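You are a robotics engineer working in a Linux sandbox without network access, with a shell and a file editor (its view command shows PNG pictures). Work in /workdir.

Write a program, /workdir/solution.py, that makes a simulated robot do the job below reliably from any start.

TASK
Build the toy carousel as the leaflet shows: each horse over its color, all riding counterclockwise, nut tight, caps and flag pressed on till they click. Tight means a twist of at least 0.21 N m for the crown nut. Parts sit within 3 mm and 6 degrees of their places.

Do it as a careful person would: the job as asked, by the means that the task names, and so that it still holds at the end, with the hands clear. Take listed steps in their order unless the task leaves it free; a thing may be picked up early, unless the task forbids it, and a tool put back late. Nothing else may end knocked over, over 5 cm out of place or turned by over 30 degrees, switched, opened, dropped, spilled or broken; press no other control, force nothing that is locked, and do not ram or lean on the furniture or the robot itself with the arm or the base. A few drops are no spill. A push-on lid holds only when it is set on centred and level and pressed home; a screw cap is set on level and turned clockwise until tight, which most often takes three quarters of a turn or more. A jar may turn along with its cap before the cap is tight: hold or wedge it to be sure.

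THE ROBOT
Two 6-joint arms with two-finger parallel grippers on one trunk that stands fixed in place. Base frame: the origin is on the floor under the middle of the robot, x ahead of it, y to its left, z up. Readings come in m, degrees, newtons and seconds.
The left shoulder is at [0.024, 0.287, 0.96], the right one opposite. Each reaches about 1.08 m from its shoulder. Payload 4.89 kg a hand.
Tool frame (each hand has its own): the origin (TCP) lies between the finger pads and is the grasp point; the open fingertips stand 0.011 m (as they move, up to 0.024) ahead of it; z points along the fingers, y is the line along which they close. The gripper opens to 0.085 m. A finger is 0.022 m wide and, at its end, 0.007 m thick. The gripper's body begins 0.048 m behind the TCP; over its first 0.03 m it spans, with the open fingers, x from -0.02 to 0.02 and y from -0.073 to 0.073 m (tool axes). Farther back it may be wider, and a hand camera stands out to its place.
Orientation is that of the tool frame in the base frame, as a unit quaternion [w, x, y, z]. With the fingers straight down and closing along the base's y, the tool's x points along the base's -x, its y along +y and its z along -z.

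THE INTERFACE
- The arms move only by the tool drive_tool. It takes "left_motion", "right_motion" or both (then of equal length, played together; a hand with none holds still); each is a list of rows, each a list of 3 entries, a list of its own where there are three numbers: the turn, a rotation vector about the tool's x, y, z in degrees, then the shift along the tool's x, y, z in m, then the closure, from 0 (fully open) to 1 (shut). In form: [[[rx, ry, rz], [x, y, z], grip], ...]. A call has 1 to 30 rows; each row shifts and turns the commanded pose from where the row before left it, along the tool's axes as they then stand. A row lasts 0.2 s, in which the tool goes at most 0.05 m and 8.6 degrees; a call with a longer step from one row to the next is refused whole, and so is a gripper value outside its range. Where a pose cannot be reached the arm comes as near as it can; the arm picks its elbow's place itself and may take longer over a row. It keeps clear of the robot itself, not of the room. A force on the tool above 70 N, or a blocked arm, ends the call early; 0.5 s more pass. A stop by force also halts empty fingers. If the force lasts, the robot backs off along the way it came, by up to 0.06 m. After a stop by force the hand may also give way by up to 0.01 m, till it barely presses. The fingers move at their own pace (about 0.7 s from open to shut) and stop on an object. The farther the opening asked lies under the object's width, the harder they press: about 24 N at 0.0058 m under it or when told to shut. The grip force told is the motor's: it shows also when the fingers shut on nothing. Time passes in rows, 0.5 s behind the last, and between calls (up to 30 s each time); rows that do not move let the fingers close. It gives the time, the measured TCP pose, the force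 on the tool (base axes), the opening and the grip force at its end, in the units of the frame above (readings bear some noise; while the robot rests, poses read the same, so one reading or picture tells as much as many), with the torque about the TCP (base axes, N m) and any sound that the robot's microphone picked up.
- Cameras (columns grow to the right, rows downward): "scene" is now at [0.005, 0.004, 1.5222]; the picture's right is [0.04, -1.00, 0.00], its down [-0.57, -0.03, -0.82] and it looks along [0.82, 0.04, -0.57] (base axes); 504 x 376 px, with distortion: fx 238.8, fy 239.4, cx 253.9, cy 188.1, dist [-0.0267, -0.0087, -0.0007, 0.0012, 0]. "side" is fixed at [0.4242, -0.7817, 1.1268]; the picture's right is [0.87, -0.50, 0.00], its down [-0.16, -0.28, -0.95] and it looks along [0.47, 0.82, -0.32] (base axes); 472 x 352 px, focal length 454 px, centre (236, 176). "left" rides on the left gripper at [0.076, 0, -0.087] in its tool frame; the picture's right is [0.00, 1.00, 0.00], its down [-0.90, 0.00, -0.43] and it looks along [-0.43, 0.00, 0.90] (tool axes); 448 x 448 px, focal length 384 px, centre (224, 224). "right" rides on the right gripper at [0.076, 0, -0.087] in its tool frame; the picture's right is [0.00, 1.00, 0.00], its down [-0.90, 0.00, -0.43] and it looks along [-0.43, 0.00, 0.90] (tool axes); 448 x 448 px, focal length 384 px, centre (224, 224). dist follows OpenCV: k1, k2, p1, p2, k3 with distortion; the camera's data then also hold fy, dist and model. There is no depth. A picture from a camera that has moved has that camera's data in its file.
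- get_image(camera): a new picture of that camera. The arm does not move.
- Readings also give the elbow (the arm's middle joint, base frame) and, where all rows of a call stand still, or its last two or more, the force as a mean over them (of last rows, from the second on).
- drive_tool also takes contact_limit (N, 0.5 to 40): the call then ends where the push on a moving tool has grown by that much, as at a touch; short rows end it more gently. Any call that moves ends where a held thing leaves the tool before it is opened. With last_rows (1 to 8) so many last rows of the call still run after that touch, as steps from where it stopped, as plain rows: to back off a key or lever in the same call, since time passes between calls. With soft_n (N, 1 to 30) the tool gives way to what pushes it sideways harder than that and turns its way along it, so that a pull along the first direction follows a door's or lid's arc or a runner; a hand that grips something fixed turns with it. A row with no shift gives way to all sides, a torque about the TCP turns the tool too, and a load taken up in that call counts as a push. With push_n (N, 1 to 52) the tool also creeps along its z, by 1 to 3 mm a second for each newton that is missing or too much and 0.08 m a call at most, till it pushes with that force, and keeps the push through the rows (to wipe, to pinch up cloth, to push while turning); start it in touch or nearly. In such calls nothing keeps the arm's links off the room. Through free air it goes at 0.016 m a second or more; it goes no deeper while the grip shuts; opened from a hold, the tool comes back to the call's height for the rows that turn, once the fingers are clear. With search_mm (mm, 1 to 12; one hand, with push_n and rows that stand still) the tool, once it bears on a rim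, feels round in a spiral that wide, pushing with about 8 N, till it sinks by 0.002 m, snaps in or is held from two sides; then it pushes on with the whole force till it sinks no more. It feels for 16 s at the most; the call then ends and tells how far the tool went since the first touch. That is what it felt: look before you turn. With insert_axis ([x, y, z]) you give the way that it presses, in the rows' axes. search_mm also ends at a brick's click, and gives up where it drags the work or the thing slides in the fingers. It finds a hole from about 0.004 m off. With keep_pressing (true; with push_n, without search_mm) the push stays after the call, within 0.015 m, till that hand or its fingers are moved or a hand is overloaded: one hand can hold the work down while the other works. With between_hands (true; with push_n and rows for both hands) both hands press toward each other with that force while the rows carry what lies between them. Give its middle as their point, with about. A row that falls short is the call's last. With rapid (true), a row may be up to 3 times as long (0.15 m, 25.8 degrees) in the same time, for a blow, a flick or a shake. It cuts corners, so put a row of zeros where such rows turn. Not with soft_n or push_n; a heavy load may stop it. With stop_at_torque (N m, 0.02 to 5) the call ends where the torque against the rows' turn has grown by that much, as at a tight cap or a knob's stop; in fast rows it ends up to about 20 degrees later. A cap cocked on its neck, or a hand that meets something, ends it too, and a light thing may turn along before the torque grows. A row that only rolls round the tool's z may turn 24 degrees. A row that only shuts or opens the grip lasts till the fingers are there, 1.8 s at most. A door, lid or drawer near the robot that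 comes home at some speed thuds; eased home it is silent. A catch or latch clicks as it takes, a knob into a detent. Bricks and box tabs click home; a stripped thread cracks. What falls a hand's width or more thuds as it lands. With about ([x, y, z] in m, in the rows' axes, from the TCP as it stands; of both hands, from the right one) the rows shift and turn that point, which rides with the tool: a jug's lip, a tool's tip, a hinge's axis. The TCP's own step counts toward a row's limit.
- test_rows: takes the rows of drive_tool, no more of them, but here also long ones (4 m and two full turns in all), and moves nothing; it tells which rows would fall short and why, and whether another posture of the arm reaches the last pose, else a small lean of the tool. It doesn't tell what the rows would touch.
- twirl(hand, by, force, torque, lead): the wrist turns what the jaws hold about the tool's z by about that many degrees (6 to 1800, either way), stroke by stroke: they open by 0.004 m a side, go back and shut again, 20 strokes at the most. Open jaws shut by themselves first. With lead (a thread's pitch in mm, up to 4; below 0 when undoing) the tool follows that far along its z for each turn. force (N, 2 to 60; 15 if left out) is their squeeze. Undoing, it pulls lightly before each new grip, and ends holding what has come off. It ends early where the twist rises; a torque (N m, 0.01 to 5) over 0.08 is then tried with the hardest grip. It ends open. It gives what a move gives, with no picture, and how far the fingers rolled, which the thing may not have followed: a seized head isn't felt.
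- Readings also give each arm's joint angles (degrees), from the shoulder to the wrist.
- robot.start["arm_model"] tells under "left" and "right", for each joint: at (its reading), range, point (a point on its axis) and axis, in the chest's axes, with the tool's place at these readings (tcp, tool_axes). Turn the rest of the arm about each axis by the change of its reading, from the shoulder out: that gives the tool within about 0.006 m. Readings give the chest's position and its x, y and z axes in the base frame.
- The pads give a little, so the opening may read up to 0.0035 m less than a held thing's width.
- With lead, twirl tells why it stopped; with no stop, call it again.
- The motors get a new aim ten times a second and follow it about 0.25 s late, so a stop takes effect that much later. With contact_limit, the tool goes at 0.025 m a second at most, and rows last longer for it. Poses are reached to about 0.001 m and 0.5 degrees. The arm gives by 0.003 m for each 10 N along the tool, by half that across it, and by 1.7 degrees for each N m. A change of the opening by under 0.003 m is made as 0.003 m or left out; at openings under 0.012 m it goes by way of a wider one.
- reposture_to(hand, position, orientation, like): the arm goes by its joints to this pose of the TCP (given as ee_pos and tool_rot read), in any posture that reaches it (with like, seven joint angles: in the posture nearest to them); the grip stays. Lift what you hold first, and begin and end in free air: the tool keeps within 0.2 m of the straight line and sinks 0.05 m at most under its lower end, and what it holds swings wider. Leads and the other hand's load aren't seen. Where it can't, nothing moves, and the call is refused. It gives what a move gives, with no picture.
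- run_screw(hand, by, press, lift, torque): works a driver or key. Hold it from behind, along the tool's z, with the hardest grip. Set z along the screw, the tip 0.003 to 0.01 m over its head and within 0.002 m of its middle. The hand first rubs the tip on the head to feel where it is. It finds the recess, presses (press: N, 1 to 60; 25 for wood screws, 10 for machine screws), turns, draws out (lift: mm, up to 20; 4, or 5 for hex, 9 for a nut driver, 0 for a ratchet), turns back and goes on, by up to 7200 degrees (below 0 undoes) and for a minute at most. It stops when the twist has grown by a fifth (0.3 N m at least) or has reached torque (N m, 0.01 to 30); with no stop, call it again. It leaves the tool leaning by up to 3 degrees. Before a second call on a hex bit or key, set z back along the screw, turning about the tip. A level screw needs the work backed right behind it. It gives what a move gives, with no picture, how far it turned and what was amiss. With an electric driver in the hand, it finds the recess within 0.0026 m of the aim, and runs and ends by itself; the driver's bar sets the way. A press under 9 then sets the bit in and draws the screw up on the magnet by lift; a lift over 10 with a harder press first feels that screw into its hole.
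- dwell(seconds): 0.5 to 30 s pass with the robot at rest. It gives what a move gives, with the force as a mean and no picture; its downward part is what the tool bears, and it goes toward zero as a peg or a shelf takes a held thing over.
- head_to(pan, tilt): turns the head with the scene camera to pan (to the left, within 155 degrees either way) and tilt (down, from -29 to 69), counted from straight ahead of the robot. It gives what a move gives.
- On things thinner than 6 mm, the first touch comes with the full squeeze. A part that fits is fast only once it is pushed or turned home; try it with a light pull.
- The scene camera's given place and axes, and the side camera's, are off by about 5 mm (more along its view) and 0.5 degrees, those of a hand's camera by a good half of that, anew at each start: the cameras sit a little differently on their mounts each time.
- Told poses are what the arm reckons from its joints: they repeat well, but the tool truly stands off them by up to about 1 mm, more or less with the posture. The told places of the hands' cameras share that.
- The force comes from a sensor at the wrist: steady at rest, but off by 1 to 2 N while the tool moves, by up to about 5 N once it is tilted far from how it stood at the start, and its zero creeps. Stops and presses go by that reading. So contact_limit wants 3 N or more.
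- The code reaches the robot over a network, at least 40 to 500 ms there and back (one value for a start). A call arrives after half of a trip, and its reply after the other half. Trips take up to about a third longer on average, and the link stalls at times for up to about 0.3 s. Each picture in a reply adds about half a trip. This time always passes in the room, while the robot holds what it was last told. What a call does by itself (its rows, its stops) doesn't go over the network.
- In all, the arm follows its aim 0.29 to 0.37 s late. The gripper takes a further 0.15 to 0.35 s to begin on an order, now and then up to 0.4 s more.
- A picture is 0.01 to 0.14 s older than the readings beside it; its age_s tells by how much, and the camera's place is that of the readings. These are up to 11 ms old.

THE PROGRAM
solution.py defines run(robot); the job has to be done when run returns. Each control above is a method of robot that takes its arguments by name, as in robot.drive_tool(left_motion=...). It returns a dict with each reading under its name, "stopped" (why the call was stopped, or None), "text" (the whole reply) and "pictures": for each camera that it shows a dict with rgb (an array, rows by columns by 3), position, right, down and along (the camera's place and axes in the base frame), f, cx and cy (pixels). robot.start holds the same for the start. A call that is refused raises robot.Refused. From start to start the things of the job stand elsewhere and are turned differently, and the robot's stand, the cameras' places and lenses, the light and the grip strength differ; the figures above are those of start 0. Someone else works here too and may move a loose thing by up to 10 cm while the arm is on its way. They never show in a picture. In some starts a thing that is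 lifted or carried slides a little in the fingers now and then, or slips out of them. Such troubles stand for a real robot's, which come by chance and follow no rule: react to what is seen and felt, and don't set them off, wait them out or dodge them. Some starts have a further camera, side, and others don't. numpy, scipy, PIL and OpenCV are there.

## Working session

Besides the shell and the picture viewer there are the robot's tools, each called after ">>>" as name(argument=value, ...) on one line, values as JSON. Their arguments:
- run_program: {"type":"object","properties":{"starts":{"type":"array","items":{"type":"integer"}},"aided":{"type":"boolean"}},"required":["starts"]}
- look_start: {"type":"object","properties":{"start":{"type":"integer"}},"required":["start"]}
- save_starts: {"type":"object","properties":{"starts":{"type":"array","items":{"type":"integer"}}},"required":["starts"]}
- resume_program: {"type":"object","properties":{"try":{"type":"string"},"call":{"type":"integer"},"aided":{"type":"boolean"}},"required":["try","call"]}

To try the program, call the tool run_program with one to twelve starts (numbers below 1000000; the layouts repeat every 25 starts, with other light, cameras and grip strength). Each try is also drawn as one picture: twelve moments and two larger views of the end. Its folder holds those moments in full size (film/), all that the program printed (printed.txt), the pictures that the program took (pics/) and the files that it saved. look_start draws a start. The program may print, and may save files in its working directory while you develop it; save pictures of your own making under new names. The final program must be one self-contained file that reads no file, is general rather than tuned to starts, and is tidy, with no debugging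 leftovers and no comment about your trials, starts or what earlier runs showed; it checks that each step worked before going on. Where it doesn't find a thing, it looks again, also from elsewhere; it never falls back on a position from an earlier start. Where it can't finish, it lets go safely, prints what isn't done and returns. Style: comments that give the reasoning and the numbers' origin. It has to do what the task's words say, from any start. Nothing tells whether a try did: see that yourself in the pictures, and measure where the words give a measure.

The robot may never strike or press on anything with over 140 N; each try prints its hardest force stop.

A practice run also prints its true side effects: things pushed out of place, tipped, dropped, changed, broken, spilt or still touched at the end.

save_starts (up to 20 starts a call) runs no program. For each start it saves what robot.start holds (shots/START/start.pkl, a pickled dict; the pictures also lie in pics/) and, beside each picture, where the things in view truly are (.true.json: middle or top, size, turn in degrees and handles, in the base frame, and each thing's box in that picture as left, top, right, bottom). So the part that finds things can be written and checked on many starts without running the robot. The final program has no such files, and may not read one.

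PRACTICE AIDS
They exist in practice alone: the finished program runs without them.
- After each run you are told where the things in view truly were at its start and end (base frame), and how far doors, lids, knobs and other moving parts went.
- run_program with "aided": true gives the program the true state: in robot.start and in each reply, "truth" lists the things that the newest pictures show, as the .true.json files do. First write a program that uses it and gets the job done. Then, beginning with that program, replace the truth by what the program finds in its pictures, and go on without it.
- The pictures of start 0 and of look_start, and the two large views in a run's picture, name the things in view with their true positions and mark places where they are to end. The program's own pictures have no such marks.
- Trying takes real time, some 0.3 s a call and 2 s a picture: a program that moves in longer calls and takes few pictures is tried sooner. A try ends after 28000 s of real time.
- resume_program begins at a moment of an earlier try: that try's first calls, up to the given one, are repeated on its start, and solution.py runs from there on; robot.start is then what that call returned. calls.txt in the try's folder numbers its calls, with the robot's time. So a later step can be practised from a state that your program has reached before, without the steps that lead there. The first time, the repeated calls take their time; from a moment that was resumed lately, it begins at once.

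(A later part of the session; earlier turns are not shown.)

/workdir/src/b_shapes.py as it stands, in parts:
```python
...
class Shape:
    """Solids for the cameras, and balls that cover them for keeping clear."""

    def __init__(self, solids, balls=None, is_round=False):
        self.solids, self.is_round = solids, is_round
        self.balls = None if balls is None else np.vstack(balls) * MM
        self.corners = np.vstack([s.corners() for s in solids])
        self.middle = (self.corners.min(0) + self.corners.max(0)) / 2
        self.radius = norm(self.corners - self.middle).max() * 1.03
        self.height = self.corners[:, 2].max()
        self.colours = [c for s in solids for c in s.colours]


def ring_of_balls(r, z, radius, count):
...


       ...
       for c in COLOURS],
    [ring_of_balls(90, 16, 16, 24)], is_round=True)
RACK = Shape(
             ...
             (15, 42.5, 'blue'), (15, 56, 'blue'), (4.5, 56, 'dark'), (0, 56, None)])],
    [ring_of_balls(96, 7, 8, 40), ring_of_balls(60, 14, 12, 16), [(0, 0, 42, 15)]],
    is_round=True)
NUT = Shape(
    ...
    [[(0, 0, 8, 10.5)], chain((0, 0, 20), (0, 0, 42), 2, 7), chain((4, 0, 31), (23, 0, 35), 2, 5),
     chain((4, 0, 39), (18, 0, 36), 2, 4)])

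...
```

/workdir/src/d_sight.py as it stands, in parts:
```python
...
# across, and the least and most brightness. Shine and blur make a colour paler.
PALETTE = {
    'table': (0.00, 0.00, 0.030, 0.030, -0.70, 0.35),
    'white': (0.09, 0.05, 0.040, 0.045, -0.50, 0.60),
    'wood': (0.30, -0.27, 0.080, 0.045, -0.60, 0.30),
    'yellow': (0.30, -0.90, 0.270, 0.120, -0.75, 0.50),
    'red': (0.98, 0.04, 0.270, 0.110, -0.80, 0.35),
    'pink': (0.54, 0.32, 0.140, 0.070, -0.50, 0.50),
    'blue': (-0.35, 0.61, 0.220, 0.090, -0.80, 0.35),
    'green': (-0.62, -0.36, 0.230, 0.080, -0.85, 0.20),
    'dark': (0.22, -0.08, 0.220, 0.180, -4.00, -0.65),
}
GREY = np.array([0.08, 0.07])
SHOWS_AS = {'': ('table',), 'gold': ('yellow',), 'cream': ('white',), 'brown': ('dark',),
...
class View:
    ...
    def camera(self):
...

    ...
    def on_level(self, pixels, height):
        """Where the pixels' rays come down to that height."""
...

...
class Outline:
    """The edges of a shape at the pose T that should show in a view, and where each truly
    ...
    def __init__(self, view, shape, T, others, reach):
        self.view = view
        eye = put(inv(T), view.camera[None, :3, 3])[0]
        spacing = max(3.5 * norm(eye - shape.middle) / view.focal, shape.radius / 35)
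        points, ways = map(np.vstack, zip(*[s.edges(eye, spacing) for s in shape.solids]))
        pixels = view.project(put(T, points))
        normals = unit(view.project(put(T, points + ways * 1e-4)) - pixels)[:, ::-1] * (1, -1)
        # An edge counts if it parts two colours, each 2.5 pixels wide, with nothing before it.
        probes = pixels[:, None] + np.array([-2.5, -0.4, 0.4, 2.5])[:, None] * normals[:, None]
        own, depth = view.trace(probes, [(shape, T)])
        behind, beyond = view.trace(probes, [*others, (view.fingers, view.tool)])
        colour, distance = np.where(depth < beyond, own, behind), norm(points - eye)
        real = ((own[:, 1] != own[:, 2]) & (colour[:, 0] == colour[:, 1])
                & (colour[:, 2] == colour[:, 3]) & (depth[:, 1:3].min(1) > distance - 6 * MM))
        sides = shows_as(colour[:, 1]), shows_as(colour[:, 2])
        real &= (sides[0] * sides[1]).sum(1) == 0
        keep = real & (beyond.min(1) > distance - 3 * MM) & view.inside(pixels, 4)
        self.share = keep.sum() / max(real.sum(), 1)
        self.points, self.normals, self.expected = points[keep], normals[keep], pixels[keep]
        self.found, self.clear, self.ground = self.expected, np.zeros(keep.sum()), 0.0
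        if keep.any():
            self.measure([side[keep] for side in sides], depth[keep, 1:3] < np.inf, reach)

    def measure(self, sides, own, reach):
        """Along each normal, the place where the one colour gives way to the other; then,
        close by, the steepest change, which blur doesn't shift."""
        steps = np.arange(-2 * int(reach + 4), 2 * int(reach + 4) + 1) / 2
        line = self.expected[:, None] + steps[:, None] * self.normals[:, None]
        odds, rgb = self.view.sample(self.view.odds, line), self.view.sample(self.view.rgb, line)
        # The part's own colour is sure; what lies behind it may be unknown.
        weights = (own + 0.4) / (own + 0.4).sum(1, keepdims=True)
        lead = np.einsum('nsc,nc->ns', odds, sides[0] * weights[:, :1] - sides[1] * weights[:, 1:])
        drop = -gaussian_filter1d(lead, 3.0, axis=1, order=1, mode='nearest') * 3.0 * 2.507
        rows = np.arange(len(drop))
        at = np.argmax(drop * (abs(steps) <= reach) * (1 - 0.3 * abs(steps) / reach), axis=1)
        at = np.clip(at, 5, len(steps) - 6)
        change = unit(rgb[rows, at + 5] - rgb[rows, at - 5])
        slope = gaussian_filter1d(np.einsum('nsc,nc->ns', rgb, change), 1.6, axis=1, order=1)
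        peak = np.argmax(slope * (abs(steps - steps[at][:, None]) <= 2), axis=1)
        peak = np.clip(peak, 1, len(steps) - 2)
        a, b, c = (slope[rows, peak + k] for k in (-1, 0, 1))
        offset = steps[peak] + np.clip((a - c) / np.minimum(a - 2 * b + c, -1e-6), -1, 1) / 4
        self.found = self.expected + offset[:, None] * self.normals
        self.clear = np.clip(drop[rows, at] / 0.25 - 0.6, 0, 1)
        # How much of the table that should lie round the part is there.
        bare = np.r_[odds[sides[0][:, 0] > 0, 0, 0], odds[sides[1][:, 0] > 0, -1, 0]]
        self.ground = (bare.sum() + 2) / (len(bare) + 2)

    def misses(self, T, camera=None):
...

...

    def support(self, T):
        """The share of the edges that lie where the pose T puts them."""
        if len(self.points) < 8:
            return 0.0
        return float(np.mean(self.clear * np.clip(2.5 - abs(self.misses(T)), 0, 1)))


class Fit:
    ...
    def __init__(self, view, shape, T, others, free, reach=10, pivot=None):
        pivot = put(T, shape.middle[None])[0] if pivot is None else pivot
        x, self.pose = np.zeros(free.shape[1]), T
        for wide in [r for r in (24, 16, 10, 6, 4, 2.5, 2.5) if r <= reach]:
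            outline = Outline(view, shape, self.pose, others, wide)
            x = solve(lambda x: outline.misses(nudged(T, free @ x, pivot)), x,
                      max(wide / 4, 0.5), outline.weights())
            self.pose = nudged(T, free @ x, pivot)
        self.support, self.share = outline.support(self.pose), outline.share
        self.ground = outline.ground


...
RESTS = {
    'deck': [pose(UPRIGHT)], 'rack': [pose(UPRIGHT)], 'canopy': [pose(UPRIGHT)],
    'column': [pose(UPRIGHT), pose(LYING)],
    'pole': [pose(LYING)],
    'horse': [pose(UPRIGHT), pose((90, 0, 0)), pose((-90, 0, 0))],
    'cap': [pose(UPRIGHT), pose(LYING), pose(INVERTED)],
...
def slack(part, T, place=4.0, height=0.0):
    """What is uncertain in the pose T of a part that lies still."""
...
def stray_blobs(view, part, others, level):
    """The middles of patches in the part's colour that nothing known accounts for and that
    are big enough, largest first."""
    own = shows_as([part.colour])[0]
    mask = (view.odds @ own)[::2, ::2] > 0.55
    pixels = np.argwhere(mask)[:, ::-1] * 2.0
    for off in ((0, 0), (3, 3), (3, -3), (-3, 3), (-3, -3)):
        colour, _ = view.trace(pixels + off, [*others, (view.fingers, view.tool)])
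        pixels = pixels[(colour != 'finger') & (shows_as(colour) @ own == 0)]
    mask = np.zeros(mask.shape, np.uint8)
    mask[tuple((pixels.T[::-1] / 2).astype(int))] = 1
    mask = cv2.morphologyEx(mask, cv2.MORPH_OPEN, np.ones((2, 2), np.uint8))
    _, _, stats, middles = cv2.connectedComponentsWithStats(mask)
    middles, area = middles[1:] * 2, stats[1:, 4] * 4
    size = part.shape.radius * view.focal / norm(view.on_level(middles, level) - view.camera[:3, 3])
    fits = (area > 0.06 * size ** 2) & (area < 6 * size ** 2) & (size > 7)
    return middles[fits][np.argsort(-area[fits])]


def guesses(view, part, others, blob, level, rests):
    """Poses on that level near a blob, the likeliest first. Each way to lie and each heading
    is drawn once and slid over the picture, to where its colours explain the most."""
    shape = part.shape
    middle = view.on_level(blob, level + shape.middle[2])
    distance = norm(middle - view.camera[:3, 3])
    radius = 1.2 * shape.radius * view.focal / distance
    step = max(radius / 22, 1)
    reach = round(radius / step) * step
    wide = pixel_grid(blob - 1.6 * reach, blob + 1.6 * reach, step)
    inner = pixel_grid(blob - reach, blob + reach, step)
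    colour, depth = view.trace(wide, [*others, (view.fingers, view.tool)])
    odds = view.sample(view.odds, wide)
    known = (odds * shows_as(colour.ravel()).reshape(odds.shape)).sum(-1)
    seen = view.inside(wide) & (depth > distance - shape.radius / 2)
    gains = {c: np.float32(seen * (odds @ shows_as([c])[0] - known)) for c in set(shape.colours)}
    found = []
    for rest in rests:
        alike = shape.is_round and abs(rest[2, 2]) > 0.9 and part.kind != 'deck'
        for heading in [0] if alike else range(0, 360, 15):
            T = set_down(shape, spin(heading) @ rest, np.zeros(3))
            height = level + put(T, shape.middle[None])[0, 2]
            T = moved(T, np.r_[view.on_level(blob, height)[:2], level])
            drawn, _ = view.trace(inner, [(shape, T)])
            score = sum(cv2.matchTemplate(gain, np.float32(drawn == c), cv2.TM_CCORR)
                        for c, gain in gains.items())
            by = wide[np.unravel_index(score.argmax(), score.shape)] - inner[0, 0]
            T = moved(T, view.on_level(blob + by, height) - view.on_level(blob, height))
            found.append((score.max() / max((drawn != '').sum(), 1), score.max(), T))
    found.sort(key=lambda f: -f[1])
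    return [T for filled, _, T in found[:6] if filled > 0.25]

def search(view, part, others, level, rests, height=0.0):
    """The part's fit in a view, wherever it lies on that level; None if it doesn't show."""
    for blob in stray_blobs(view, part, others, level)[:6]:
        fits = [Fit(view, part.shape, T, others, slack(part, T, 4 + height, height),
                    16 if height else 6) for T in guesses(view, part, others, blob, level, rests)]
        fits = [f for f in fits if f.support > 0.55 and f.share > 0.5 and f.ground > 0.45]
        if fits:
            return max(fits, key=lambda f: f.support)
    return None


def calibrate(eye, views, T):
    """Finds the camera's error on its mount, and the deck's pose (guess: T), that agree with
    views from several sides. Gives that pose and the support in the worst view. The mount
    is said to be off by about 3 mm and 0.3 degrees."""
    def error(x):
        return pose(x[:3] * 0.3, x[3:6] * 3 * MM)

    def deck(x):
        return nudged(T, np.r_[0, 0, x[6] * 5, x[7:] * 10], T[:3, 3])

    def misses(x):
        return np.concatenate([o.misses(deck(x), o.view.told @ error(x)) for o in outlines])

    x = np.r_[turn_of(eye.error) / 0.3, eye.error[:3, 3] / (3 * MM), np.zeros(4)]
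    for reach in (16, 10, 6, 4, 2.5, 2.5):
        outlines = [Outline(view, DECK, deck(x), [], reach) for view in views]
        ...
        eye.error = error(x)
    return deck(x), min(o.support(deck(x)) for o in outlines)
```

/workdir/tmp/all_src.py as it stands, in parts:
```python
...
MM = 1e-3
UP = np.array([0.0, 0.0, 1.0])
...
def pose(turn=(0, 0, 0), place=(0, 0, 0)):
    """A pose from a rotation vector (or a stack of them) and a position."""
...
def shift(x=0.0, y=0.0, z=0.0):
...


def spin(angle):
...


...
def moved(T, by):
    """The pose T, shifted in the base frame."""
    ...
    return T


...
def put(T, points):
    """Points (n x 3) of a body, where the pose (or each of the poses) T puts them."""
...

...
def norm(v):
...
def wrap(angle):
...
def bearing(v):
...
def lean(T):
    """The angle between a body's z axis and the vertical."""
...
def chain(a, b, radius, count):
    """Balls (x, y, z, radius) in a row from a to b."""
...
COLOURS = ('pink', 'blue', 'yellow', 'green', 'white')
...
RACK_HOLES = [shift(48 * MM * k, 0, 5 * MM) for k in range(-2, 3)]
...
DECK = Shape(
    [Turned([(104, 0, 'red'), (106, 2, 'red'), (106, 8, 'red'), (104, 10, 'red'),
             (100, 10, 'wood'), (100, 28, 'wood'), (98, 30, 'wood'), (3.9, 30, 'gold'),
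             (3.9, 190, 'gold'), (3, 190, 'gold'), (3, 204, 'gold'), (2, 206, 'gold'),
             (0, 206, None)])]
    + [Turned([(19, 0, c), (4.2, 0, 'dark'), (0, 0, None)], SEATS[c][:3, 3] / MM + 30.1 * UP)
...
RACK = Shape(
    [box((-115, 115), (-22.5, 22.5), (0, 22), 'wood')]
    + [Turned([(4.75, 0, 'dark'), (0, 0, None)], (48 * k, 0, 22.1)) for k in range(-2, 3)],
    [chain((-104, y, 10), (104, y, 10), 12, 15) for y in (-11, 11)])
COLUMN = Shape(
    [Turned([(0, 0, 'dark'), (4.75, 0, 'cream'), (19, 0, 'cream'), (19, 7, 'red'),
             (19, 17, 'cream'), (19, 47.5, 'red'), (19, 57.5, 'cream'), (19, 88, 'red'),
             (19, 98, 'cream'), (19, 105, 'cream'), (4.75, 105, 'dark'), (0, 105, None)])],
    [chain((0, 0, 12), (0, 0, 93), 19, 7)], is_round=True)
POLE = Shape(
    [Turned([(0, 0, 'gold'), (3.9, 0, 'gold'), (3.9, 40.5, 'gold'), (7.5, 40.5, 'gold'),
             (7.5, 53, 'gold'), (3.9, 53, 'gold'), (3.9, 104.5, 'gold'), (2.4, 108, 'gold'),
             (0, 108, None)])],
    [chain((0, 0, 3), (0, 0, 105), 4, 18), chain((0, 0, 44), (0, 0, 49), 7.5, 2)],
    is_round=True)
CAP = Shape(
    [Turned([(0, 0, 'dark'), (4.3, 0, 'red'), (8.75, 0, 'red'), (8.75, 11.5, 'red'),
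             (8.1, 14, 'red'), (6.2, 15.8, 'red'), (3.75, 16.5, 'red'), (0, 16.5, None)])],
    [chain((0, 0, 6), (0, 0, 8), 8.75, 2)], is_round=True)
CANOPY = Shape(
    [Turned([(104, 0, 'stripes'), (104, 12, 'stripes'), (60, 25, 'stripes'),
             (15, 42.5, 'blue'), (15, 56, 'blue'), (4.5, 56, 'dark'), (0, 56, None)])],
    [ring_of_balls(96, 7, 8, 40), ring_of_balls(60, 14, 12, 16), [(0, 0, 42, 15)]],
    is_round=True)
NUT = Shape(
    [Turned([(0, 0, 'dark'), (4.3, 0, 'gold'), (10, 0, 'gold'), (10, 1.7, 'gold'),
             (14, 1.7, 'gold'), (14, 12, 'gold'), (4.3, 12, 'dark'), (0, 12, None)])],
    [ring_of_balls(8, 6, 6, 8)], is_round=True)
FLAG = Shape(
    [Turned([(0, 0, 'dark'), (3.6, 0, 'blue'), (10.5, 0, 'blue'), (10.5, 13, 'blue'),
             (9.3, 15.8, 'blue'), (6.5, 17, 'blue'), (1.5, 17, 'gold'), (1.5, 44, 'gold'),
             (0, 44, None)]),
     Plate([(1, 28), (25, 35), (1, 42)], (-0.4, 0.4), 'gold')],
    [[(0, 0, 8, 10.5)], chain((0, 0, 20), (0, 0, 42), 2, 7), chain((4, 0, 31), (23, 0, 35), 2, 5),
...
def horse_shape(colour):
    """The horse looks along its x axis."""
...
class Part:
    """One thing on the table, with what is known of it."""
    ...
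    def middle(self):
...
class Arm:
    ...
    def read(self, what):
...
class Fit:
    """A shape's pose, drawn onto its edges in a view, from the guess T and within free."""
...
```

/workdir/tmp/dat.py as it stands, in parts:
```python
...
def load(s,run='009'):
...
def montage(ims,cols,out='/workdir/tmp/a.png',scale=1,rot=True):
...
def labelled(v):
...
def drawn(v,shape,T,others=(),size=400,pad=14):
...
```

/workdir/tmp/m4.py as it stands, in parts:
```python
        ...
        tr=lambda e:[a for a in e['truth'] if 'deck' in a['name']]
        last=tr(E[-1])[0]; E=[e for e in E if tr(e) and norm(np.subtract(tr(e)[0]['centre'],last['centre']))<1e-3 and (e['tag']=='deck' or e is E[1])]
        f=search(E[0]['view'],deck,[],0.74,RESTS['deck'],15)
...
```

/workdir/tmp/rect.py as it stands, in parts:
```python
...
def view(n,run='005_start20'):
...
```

```bash
cd /workdir; python - <<'E'
s=open('src/d_sight.py').read()
s=s.replace('''        self.clear = np.clip(drop[rows, at] / 0.25 - 0.6, 0, 1)
''','''        self.contrast = drop[rows, at]
        self.clear = np.clip(self.contrast / 0.25 - 0.6, 0, 1)
''')
s=s.replace('''        self.found, self.clear, self.ground = self.expected, np.zeros(keep.sum()), 0.0
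''','''        self.found, self.ground = self.expected, 0.0
        self.contrast = self.clear = np.zeros(keep.sum())
''')
s=s.replace('''    def support(self, T):
        """The share of the edges that lie where the pose T puts them."""
        if len(self.points) < 8:
            return 0.0
        return float(np.mean(self.clear * np.clip(2.5 - abs(self.misses(T)), 0, 1)))
''','''    def support(self, T):
        """The share of the edges that lie where the pose T puts them, and how well the
        colours on their two sides agree."""
        near = np.clip(2.5 - abs(self.misses(T)), 0, 1) / max(len(self.points), 12)
        return near @ self.clear, near @ self.contrast
''')
s=s.replace('''        self.support, self.share = outline.support(self.pose), outline.share
        self.ground = outline.ground
''','''        self.support, self.agreement = outline.support(self.pose)
        self.share, self.ground = outline.share, outline.ground
''')
s=s.replace("key=lambda f: f.support)","key=lambda f: f.agreement)").replace("o.support(deck(x)) for","o.support(deck(x))[0] for")
open('src/d_sight.py','w').write(s)
E
cd tmp; sed -i 's/if not f: print(s,h,.not found.); continue/f=f or search(E[-1]["view"],deck,[],0.74,RESTS["deck"],15)/' m4.py; python m4.py | awk '{print $1,$2,$(NF-2)}' | tr '\n' ';'
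cat > m5.py <<'E'
from dat import *
cal=pickle.load(open('cal.pkl','rb'))
def kit():
    return ([Part('deck',DECK,'wood'),Part('canopy',CANOPY,'blue'),Part('rack',RACK,'wood'),Part('column',COLUMN,'cream')]+[Part('horse',horse_shape(c),c,c+' horse') for c in COLOURS]+[Part('flag',FLAG,'blue'),Part('nut',NUT,'gold')]+[Part('cap',CAP,'red') for _ in range(5)])
for s in [int(a) for a in sys.argv[1:]] or range(25,37):
    L,eyes=load(s)
    for h in eyes: eyes[h].error=cal[s,h][0]
    parts=kit(); t=time.time(); V=[e for e in L if e['tag']=='survey']; out=[]
    for p in list(parts):
        for e in V:
            f=search(e['view'],p,[(q.shape,q.pose) for q in parts if q.pose is not None],0.74,RESTS[p.kind])
            if f:
                p.pose=f.pose; p.fit=f; p.e=e; T=[a for a in e['truth'] if p.kind in a['name'] and (p.kind!='horse' or 'pole' not in a['name'])]
                a=min(T,key=lambda a:norm(a['centre']-p.middle())) if T else None
                out.append('%s %.2f/%.2f/%.2f'%(p.name[:4],f.support,f.share,f.ground)+(' e%.1f'%(norm((a['centre']-p.middle())[:2])/MM) if a else '')+(' y%.0f'%wrap(bearing(p.pose[:2,0])-a['yaw']) if a and p.kind=='horse' else '')+(' lean%.0f'%lean(p.pose) if lean(p.pose)>1 else ''))
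                if p.kind=='rack':
                    for H in RACK_HOLES: q=Part('pole',POLE,'gold'); q.pose=p.pose@H; parts.append(q)
                break
        else: out.append('**NO '+p.name)
    print(s,'%.0fs'%(time.time()-t),'; '.join(out))
E
python m5.py
```

```text
25 left -0.14;25 right -0.17;26 left 0.39;26 right 0.36;27 left 0.31;27 right 0.20;28 left -0.22;28 right -0.35;29 left 0.40;29 right 0.25;30 left -0.30;30 right -0.45;31 left 0.13;31 right 0.00;32 left 0.11;32 right -0.04;33 left -0.49;25 27s deck 0.99/1.00/0.90 e1.0; cano 0.95/1.00/0.89 e2.0; rack 0.82/1.00/0.66; colu 0.94/1.00/0.89 e1.0; pink 0.93/1.00/0.80 e0.3 y-1; blue 0.93/1.00/0.81 e0.2 y-0; yell 0.94/1.00/0.92 e0.7 y-0; gree 0.95/1.00/0.91 e0.3 y-0; whit 0.93/0.60/0.93 e13.7 y40; flag 0.98/1.00/0.91 lean90; nut 1.00/1.00/0.93; cap 1.00/1.00/0.90 e71.5; cap 1.00/1.00/0.91 e0.3; cap 1.00/1.00/0.92 e0.3; cap 1.00/1.00/0.95 e204.2 lean90; cap 1.00/1.00/0.94 e4.5 lean90
26 26s deck 0.99/1.00/0.91 e0.2; cano 0.90/0.98/0.90 e1.9; rack 0.76/1.00/0.68; colu 0.95/1.00/0.93 e1.2; pink 0.94/1.00/0.76 e1.0 y0; blue 0.89/0.95/0.92 e0.9 y0; yell 0.78/0.58/0.94 e0.5 y0; gree 0.95/1.00/0.82 e1.0 y-0; whit 0.98/1.00/0.84 e1.8 y-1; flag 0.96/1.00/0.90 lean89; nut 0.65/1.00/0.95; cap 1.00/1.00/0.93 e125.3; cap 1.00/1.00/0.92 e70.3; cap 1.00/1.00/0.95 e0.6; cap 0.99/1.00/0.90 e2.5 lean90; cap 0.93/0.93/0.83 e1.7 lean90
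27 30s deck 1.00/0.99/0.92 e1.4; cano 0.88/1.00/0.91 e0.6; rack 0.81/1.00/0.70; colu 1.00/1.00/0.93 e1.1; pink 0.97/1.00/0.79 e1.5 y-0; blue 0.98/1.00/0.82 e1.5 y1; yell 0.92/1.00/0.93 e0.9 y-0; gree 1.00/1.00/0.87 e1.0 y-1; whit 0.94/0.99/0.85 e1.7 y-1; flag 0.98/1.00/0.93 lean90; nut 1.00/1.00/0.94; cap 1.00/1.00/0.93 e2.5 lean90; cap 1.00/1.00/0.92 e43.5 lean90; cap 1.00/1.00/0.86 e4.0 lean90; cap 1.00/1.00/0.90 e0.8; cap 1.00/0.85/0.94 e165.2
28 27s deck 0.97/1.00/0.91 e0.3; cano 0.85/0.99/0.90 e1.4; rack 0.84/0.99/0.73; colu 0.99/1.00/0.92 e0.4; pink 0.79/1.00/0.80 e1.2 y-0; blue 0.93/1.00/0.86 e0.6 y0; yell 0.93/1.00/0.94 e1.0 y0; gree 0.91/1.00/0.89 e1.2 y-0; whit 0.94/1.00/0.83 e0.9 y-0; flag 0.97/1.00/0.88 lean90; nut 1.00/1.00/0.94; cap 1.00/1.00/0.86 e0.6; cap 0.85/1.00/0.88 e0.4 lean90; cap 1.00/1.00/0.90 e0.8; cap 1.00/1.00/0.92 e74.5; cap 1.00/1.00/0.92 e71.8
29 30s deck 1.00/0.92/0.94 e1.8; cano 0.86/1.00/0.93 e0.9; rack 0.88/0.98/0.79; colu 0.96/1.00/0.95 e1.2; pink 0.97/1.00/0.89 e0.5 y-0; blue 0.93/1.00/0.83 e0.3 y-1; yell 0.96/1.00/0.88 e0.5 y0; gree 0.99/1.00/0.91 e0.4 y-0; whit 0.95/0.99/0.73 e0.8 y-1; flag 0.97/1.00/0.93 lean90; nut 0.86/1.00/0.95; cap 0.97/1.00/0.89 e1.2 lean90; cap 1.00/0.70/0.92 e49.5; cap 1.00/1.00/0.91 e0.7; cap 1.00/1.00/0.93 e74.5 lean90; cap 0.96/1.00/0.93 e1.6 lean90
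30 24s deck 0.96/1.00/0.92 e0.4; cano 0.88/1.00/0.91 e1.9; rack 0.87/1.00/0.77; colu 1.00/1.00/0.93 e0.4; pink 0.94/1.00/0.90 e0.9 y-0; blue 0.96/1.00/0.76 e1.4 y0; yell 0.92/0.55/0.94 e0.7 y0; gree 0.92/1.00/0.81 e0.9 y0; whit 0.93/1.00/0.94 e0.9 y-1; flag 0.96/1.00/0.94 lean91; nut 0.85/0.51/0.95; cap 1.00/1.00/0.93 e136.5; cap 1.00/1.00/0.89 e0.6; cap 0.92/1.00/0.92 e1.7 lean90; cap 0.84/1.00/0.95 e94.5 lean90; cap 0.97/1.00/0.90 e1.6 lean90
31 31s deck 1.00/0.94/0.90 e1.9; cano 0.92/1.00/0.91 e2.8; rack 0.82/1.00/0.69; colu 0.99/1.00/0.92 e0.7; pink 0.94/1.00/0.85 e0.3 y-1; blue 0.96/0.62/0.86 e0.6 y0; yell 0.96/0.81/0.92 e1.2 y-0; gree 1.00/1.00/0.90 e0.2 y-0; whit 0.95/0.98/0.80 e0.8 y-1; flag 0.97/1.00/0.90 lean91; nut 0.66/1.00/0.93; cap 0.84/1.00/0.87 e64.8 lean90; cap 1.00/1.00/0.91 e0.6; cap 0.84/1.00/0.92 e0.3 lean90; cap 0.93/1.00/0.88 e49.9 lean90; cap 1.00/1.00/0.95 e3.6 lean90
32 30s deck 1.00/1.00/0.88 e1.2; cano 0.88/1.00/0.89 e1.1; rack 0.81/1.00/0.77; colu 0.87/1.00/0.94 e0.7; pink 0.95/1.00/0.83 e1.3 y-0; blue 0.93/0.66/0.83 e1.4 y-1; yell 0.96/1.00/0.92 e1.2 y0; gree 0.97/1.00/0.86 e0.9 y-1; whit 0.95/1.00/0.92 e0.9 y-1; flag 0.96/1.00/0.89 lean91; nut 0.68/1.00/0.92; cap 1.00/1.00/0.88 e0.2; cap 1.00/1.00/0.94 e4.4 lean90; cap 0.86/1.00/0.90 e84.9 lean90; cap 0.97/1.00/0.91 e2.4 lean90; cap 1.00/1.00/0.93 e41.7Traceback (most recent call last):
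  File "/workdir/tmp/m4.py", line 11, in <module>
    t1=time.time(); T,sup=calibrate(eyes[h],[e['view'] for e in E],f.pose); res[s,h]=eyes[h].error,T
                                                                   ^^^^^^
AttributeError: 'NoneType' object has no attribute 'pose'
Traceback (most recent call last):
  File "/workdir/tmp/m5.py", line 7, in <module>
    for h in eyes: eyes[h].error=cal[s,h][0]
                                 ~~~^^^^^
KeyError: (33, 'right')
```

```bash
cd /workdir/tmp; cat > m6.py <<'E'
from dat import *
L,eyes=load(33)
E=[e for e in L if e['arm']=='right' and e['tag'] in('survey','deck')]
print([[(a['centre'],a['yaw']) for a in e['truth'] if 'deck' in a['name']] for e in E])
for e in E:
    v=e['view']; deck=Part('deck',DECK,'wood'); B=stray_blobs(v,deck,[],0.74); print(B)
    for b in B[:1]:
        for T in guesses(v,deck,[],b,0.74,RESTS['deck'])[:2]:
            f=Fit(v,DECK,T,[],slack(deck,T,19,15),16); print('  ',f.support,f.share,f.ground)
montage([E[1]['view'].rgb,labelled(E[1]['view']),E[-1]['view'].rgb,labelled(E[-1]['view'])],4,scale=0.8)
E
python m6.py
```

```text
[[([0.749, 0.036, 0.843], 84.0)], [([0.749, 0.036, 0.843], 84.0)], [([0.749, 0.036, 0.843], 84.0)], [([0.749, 0.036, 0.843], 84.0)], [([0.749, 0.036, 0.843], 84.0)], [([0.749, 0.036, 0.843], 84.0)], [([0.749, 0.036, 0.843], 84.0)], [([0.747, 0.071, 0.869], 83.0)]]
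[[322.91 315.29]]
[[373.39 199.21]
 [170.59 313.4 ]]
   0.9939238601229206 0.753393665158371 0.8569085
   0.9939185124207464 0.753393665158371 0.8568833
[[394.77  68.36]
 [125.   143.61]]
   0.9999999999999997 0.3063457330415755 0.8932432
   0.9999531272029554 0.3063457330415755 0.8931176
[[373.98 125.75]]
[[139.84 122.84]
 [ 20.46 285.45]]
[[219.64 107.76]]
[[304.99 122.71]]
[[226.8  118.12]]
   0.2083824202432793 0.8329355608591885 0.63069373
   0.14724805412315545 0.8283582089552238 0.3625266
```

View /workdir/tmp/a.png

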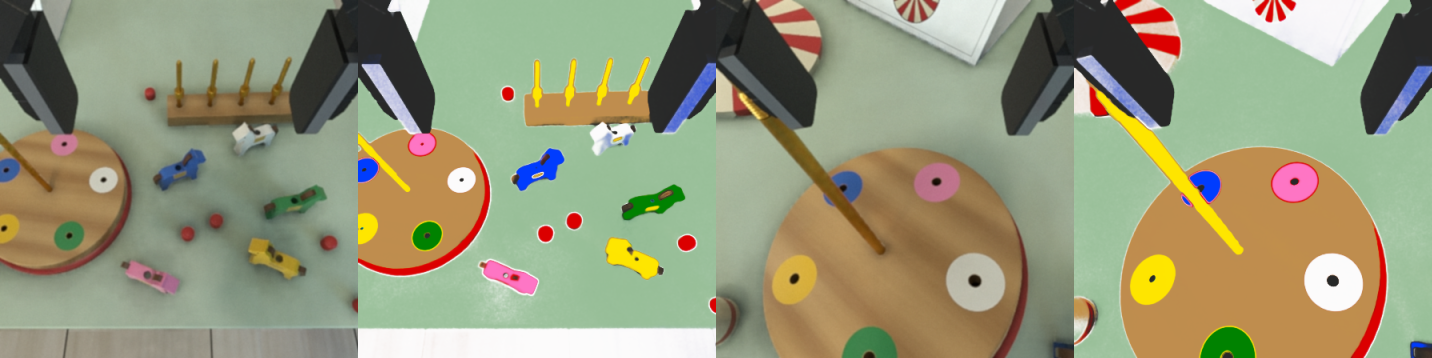

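```bash
cd /workdir; python - <<'E'
s=open('src/b_shapes.py').read()
s=s.replace('''    """Solids for the cameras, and balls that cover them for keeping clear."""

    def __init__(self, solids, balls=None, is_round=False):''','''    """Solids for the cameras, and balls that cover them for keeping clear. The heart is the
    height of the patch of colour that it is found by, if that isn't at its middle."""

    def __init__(self, solids, balls=None, is_round=False, heart=None):''')
s=s.replace('''        self.radius = norm(self.corners - self.middle).max() * 1.03
''','''        self.heart = self.middle if heart is None else heart * MM * UP
        self.radius = norm(self.corners - self.middle).max() * 1.03
''')
s=s.replace("[ring_of_balls(90, 16, 16, 24)], is_round=True)","[ring_of_balls(90, 16, 16, 24)], is_round=True, heart=28)")
s=s.replace("[(0, 0, 42, 15)]],\n    is_round=True)","[(0, 0, 42, 15)]],\n    is_round=True, heart=51)")
s=s.replace("chain((4, 0, 39), (18, 0, 36), 2, 4)])","chain((4, 0, 39), (18, 0, 36), 2, 4)], heart=9)")
open('src/b_shapes.py','w').write(s)
s=open('src/d_sight.py').read()
s=s.replace("area > 0.06 * size","area > 0.04 * size")
s=s.replace('''    middle = view.on_level(blob, level + shape.middle[2])
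    distance = norm(middle - view.camera[:3, 3])
''','''    distance = norm(view.on_level(blob, level + shape.heart[2]) - view.camera[:3, 3])
''')
s=s.replace('''            height = level + put(T, shape.middle[None])[0, 2]
            T = moved(T, np.r_[view.on_level(blob, height)[:2], level])
''','''            heart = put(T, shape.heart[None])[0]
            height = level + heart[2]
            T = moved(T, view.on_level(blob, height) - heart)
''')
open('src/d_sight.py','w').write(s)
E
cd tmp; sed -i "s/last=tr(E\[-1\])\[0\];/last=[x for x in [tr(e)[0] for e in E if tr(e)] if x['centre'][2]<0.845][-1];/" m4.py; python m4.py | awk '{print $1,$2,$(NF-2)}' | tr '\n' ';'
cat > near.py <<'E'
from dat import *
cal=pickle.load(open('/workdir/tmp/cal.pkl','rb'))
SH={'column':COLUMN,'pole':POLE,'cap':CAP,'canopy':CANOPY}
def cases(starts,kinds,tags):
    for s in starts:
        L,eyes=load(s)
        for h in eyes: eyes[h].error=cal[s,h][0]
        for e in L:
            if e.get('part') and e['tag'] in tags and e['part'].split()[-1] in kinds:
                k=e['part'].split()[-1]; c=e['part'].split()[0]; sh=SH.get(k) or horse_shape(c)
                T=[a for a in e['truth'] if k in a['name'] and (k!='horse' or 'pole' not in a['name'])]
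                if not T: continue
                a=min(T,key=lambda a:norm((a['centre']-e['tool'][:3,3])[:2]))
                if a['tilt']>1: continue
                P=moved(spin(a['yaw']),np.r_[a['centre'][:2],a['foot_top_z'][0]])@shift(-0.001*(k=='horse'))
                p=Part(k,sh,c); p.pose=P; yield s,e,p
if __name__=='__main__':
    ims=[]
    for s,e,p in cases([int(a) for a in sys.argv[1].split(',')],sys.argv[2].split(','),sys.argv[3].split(',')):
        f=Fit(e['view'],p.shape,p.pose,[],slack(p,p.pose),10); o=Outline(e['view'],p.shape,f.pose,[],2.5); m=o.misses(f.pose)
        print(s,e['tag'],p.kind,'%.2f %.2f'%(f.support,f.share),len(m),'med %.2f'%np.median(abs(m)),(f.pose[:3,3]-p.pose[:3,3])/MM); ims.append(drawn(e['view'],p.shape,f.pose))
    montage(ims[:12],4)
E
python near.py 27 horse,pole,cap,column,canopy pre,at
```

```text
25 left -0.14;25 right -0.17;26 left 0.39;26 right 0.36;27 left 0.31;27 right 0.20;28 left -0.22;28 right -0.35;29 left 0.40;29 right 0.25;30 left -0.30;30 right -0.45;31 left 0.13;31 right 0.00;32 left 0.11;32 right -0.04;33 left -0.50;33 right -0.40;34 left 0.37;34 right 0.33;35 left 0.24;35 right 0.07;36 left 0.14;36 right 0.04;27 pre column 0.99 1.00 151 med 0.31 [-0.58  0.22  0.  ]
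27 at column 0.96 1.00 277 med 0.56 [-0.97  0.58  0.  ]
27 pre horse 0.91 1.00 224 med 0.44 [-1.29 -0.99  0.  ]
27 at horse 0.76 1.00 189 med 0.51 [-1.15 -0.73  0.  ]
27 pre horse 0.93 1.00 223 med 0.63 [-0.9  -1.09  0.  ]
27 at horse 0.79 1.00 193 med 0.80 [-0.62 -0.6   0.  ]
27 pre horse 0.97 1.00 318 med 0.53 [-0.26 -0.66  0.  ]
27 at horse 0.78 0.94 337 med 0.69 [-0.4  -0.54  0.  ]
27 pre pole 0.86 1.00 111 med 0.27 [-0.12  0.81  0.  ]
27 at pole 0.83 1.00 144 med 0.25 [1.19 0.85 0.02]
27 pre cap 1.00 1.00 53 med 0.14 [-1.06 -0.02  0.  ]
27 at cap 0.84 1.00 72 med 0.43 [-1.21 -0.07  0.  ]
27 pre cap 1.00 1.00 52 med 0.09 [-0.68  0.23  0.  ]
27 at cap 1.00 1.00 72 med 0.36 [-0.82  0.42  0.  ]
27 pre canopy 0.68 0.87 130 med 1.24 [-1.1 -0.1  0. ]
27 at canopy 0.59 0.56 80 med 1.07 [-1.02 -0.16  0.  ]
```

View /workdir/tmp/a.png

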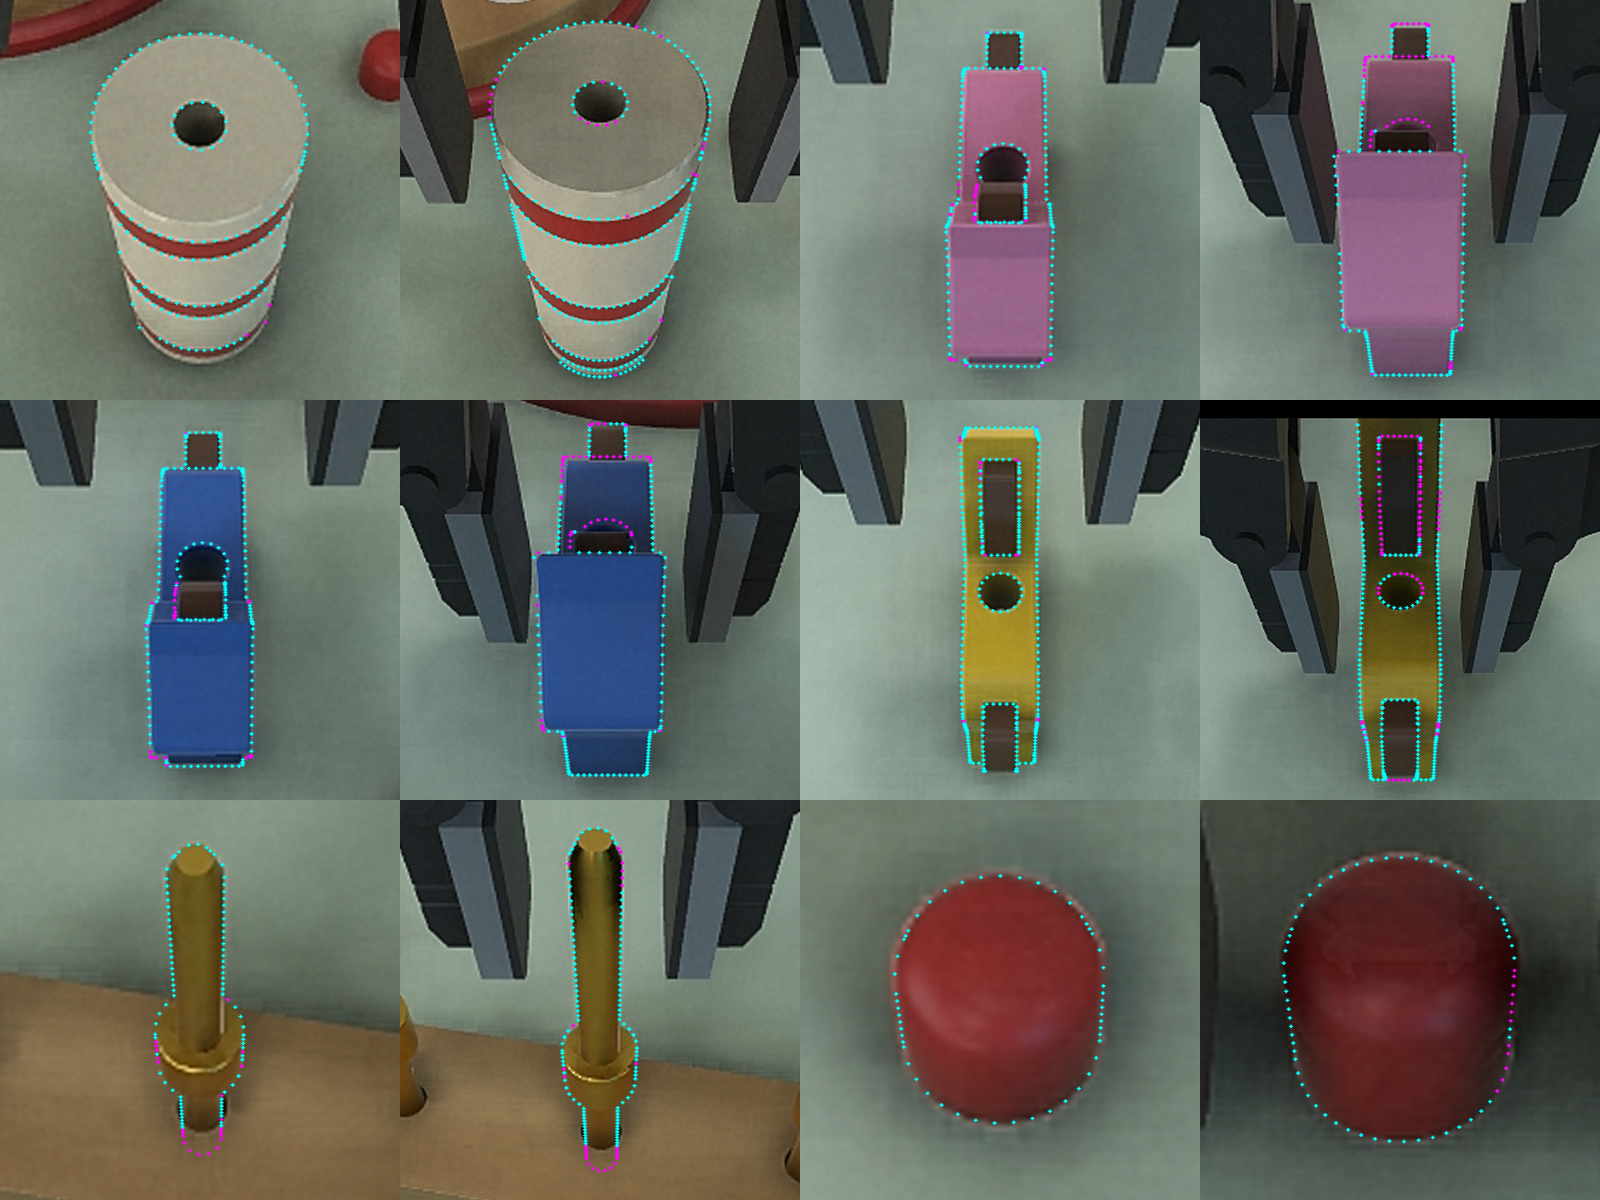

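```bash
cd /workdir; python - <<'E'
s=open('src/d_sight.py').read()
i=s.index("PALETTE = {"); j=s.index("GREY =")
s=s[:i]+'''PALETTE = {
    'table': (0.00, 0.00, 0.030, 0.030, -1.0, 0.35),
    'white': (0.09, 0.05, 0.040, 0.045, -0.8, 0.60),
    'wood': (0.30, -0.27, 0.080, 0.045, -0.9, 0.30),
    'yellow': (0.30, -0.90, 0.270, 0.120, -1.6, 0.50),
    'red': (0.98, 0.04, 0.270, 0.110, -1.6, 0.35),
    'pink': (0.54, 0.32, 0.140, 0.070, -1.3, 0.50),
    'blue': (-0.35, 0.61, 0.220, 0.090, -1.6, 0.35),
    'green': (-0.62, -0.36, 0.230, 0.080, -1.6, 0.20),
    'dark': (0.22, -0.08, 0.220, 0.180, -4.0, -0.65),
}
'''+s[j:]
s=s.replace('''        drop = -gaussian''','''        # A hole shows by being darker than its rim, also in the hand's deep shadow.
        lead += 0.6 * np.log(rgb.max(-1) + 6) * (sides[1] - sides[0])[:, -1:]
        drop = -gaussian''')
s=s.replace("self.contrast = drop[rows, at]","self.contrast = np.minimum(drop[rows, at], 1)")
open('src/d_sight.py','w').write(s)
E
cd tmp; python near.py 27 horse,cap at;  python near.py 27,30,33 canopy pre,at,closed,after
```

```text
27 at horse 0.75 1.00 190 med 0.50 [-1.15 -0.72  0.  ]
27 at horse 0.78 1.00 193 med 0.80 [-0.62 -0.61  0.  ]
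27 at horse 0.83 0.94 338 med 0.68 [-0.49 -0.46  0.  ]
27 at cap 0.98 1.00 72 med 0.42 [-1.22 -0.15  0.  ]
27 at cap 1.00 1.00 72 med 0.37 [-0.83  0.42  0.  ]
27 pre canopy 0.53 0.86 129 med 1.27 [-1.08 -0.11  0.  ]
27 at canopy 0.62 0.56 81 med 1.31 [-0.89 -0.12  0.  ]
27 closed canopy 0.56 0.49 64 med 1.40 [-1.11  0.46  0.  ]
27 after canopy 0.89 0.86 132 med 0.98 [-1.18  0.29  0.  ]
30 pre canopy 0.39 0.90 140 med 2.23 [ 0.18 -0.23  0.  ]
30 at canopy 0.55 0.63 92 med 1.15 [ 0.4  -0.05  0.  ]
30 closed canopy 0.46 0.55 76 med 3.07 [ 0.38 -0.15  0.  ]
30 after canopy 0.37 0.91 139 med 2.09 [0.58 0.13 0.  ]
33 pre canopy 0.39 0.86 132 med 2.77 [ 1.77 -0.42  0.  ]
33 at canopy 0.66 0.54 78 med 0.97 [ 1.96 -0.58  0.  ]
33 closed canopy 0.56 0.46 59 med 1.12 [ 1.82 -0.86  0.  ]
33 after canopy 0.38 0.87 134 med 2.68 [ 0.9  -1.29  0.  ]
```

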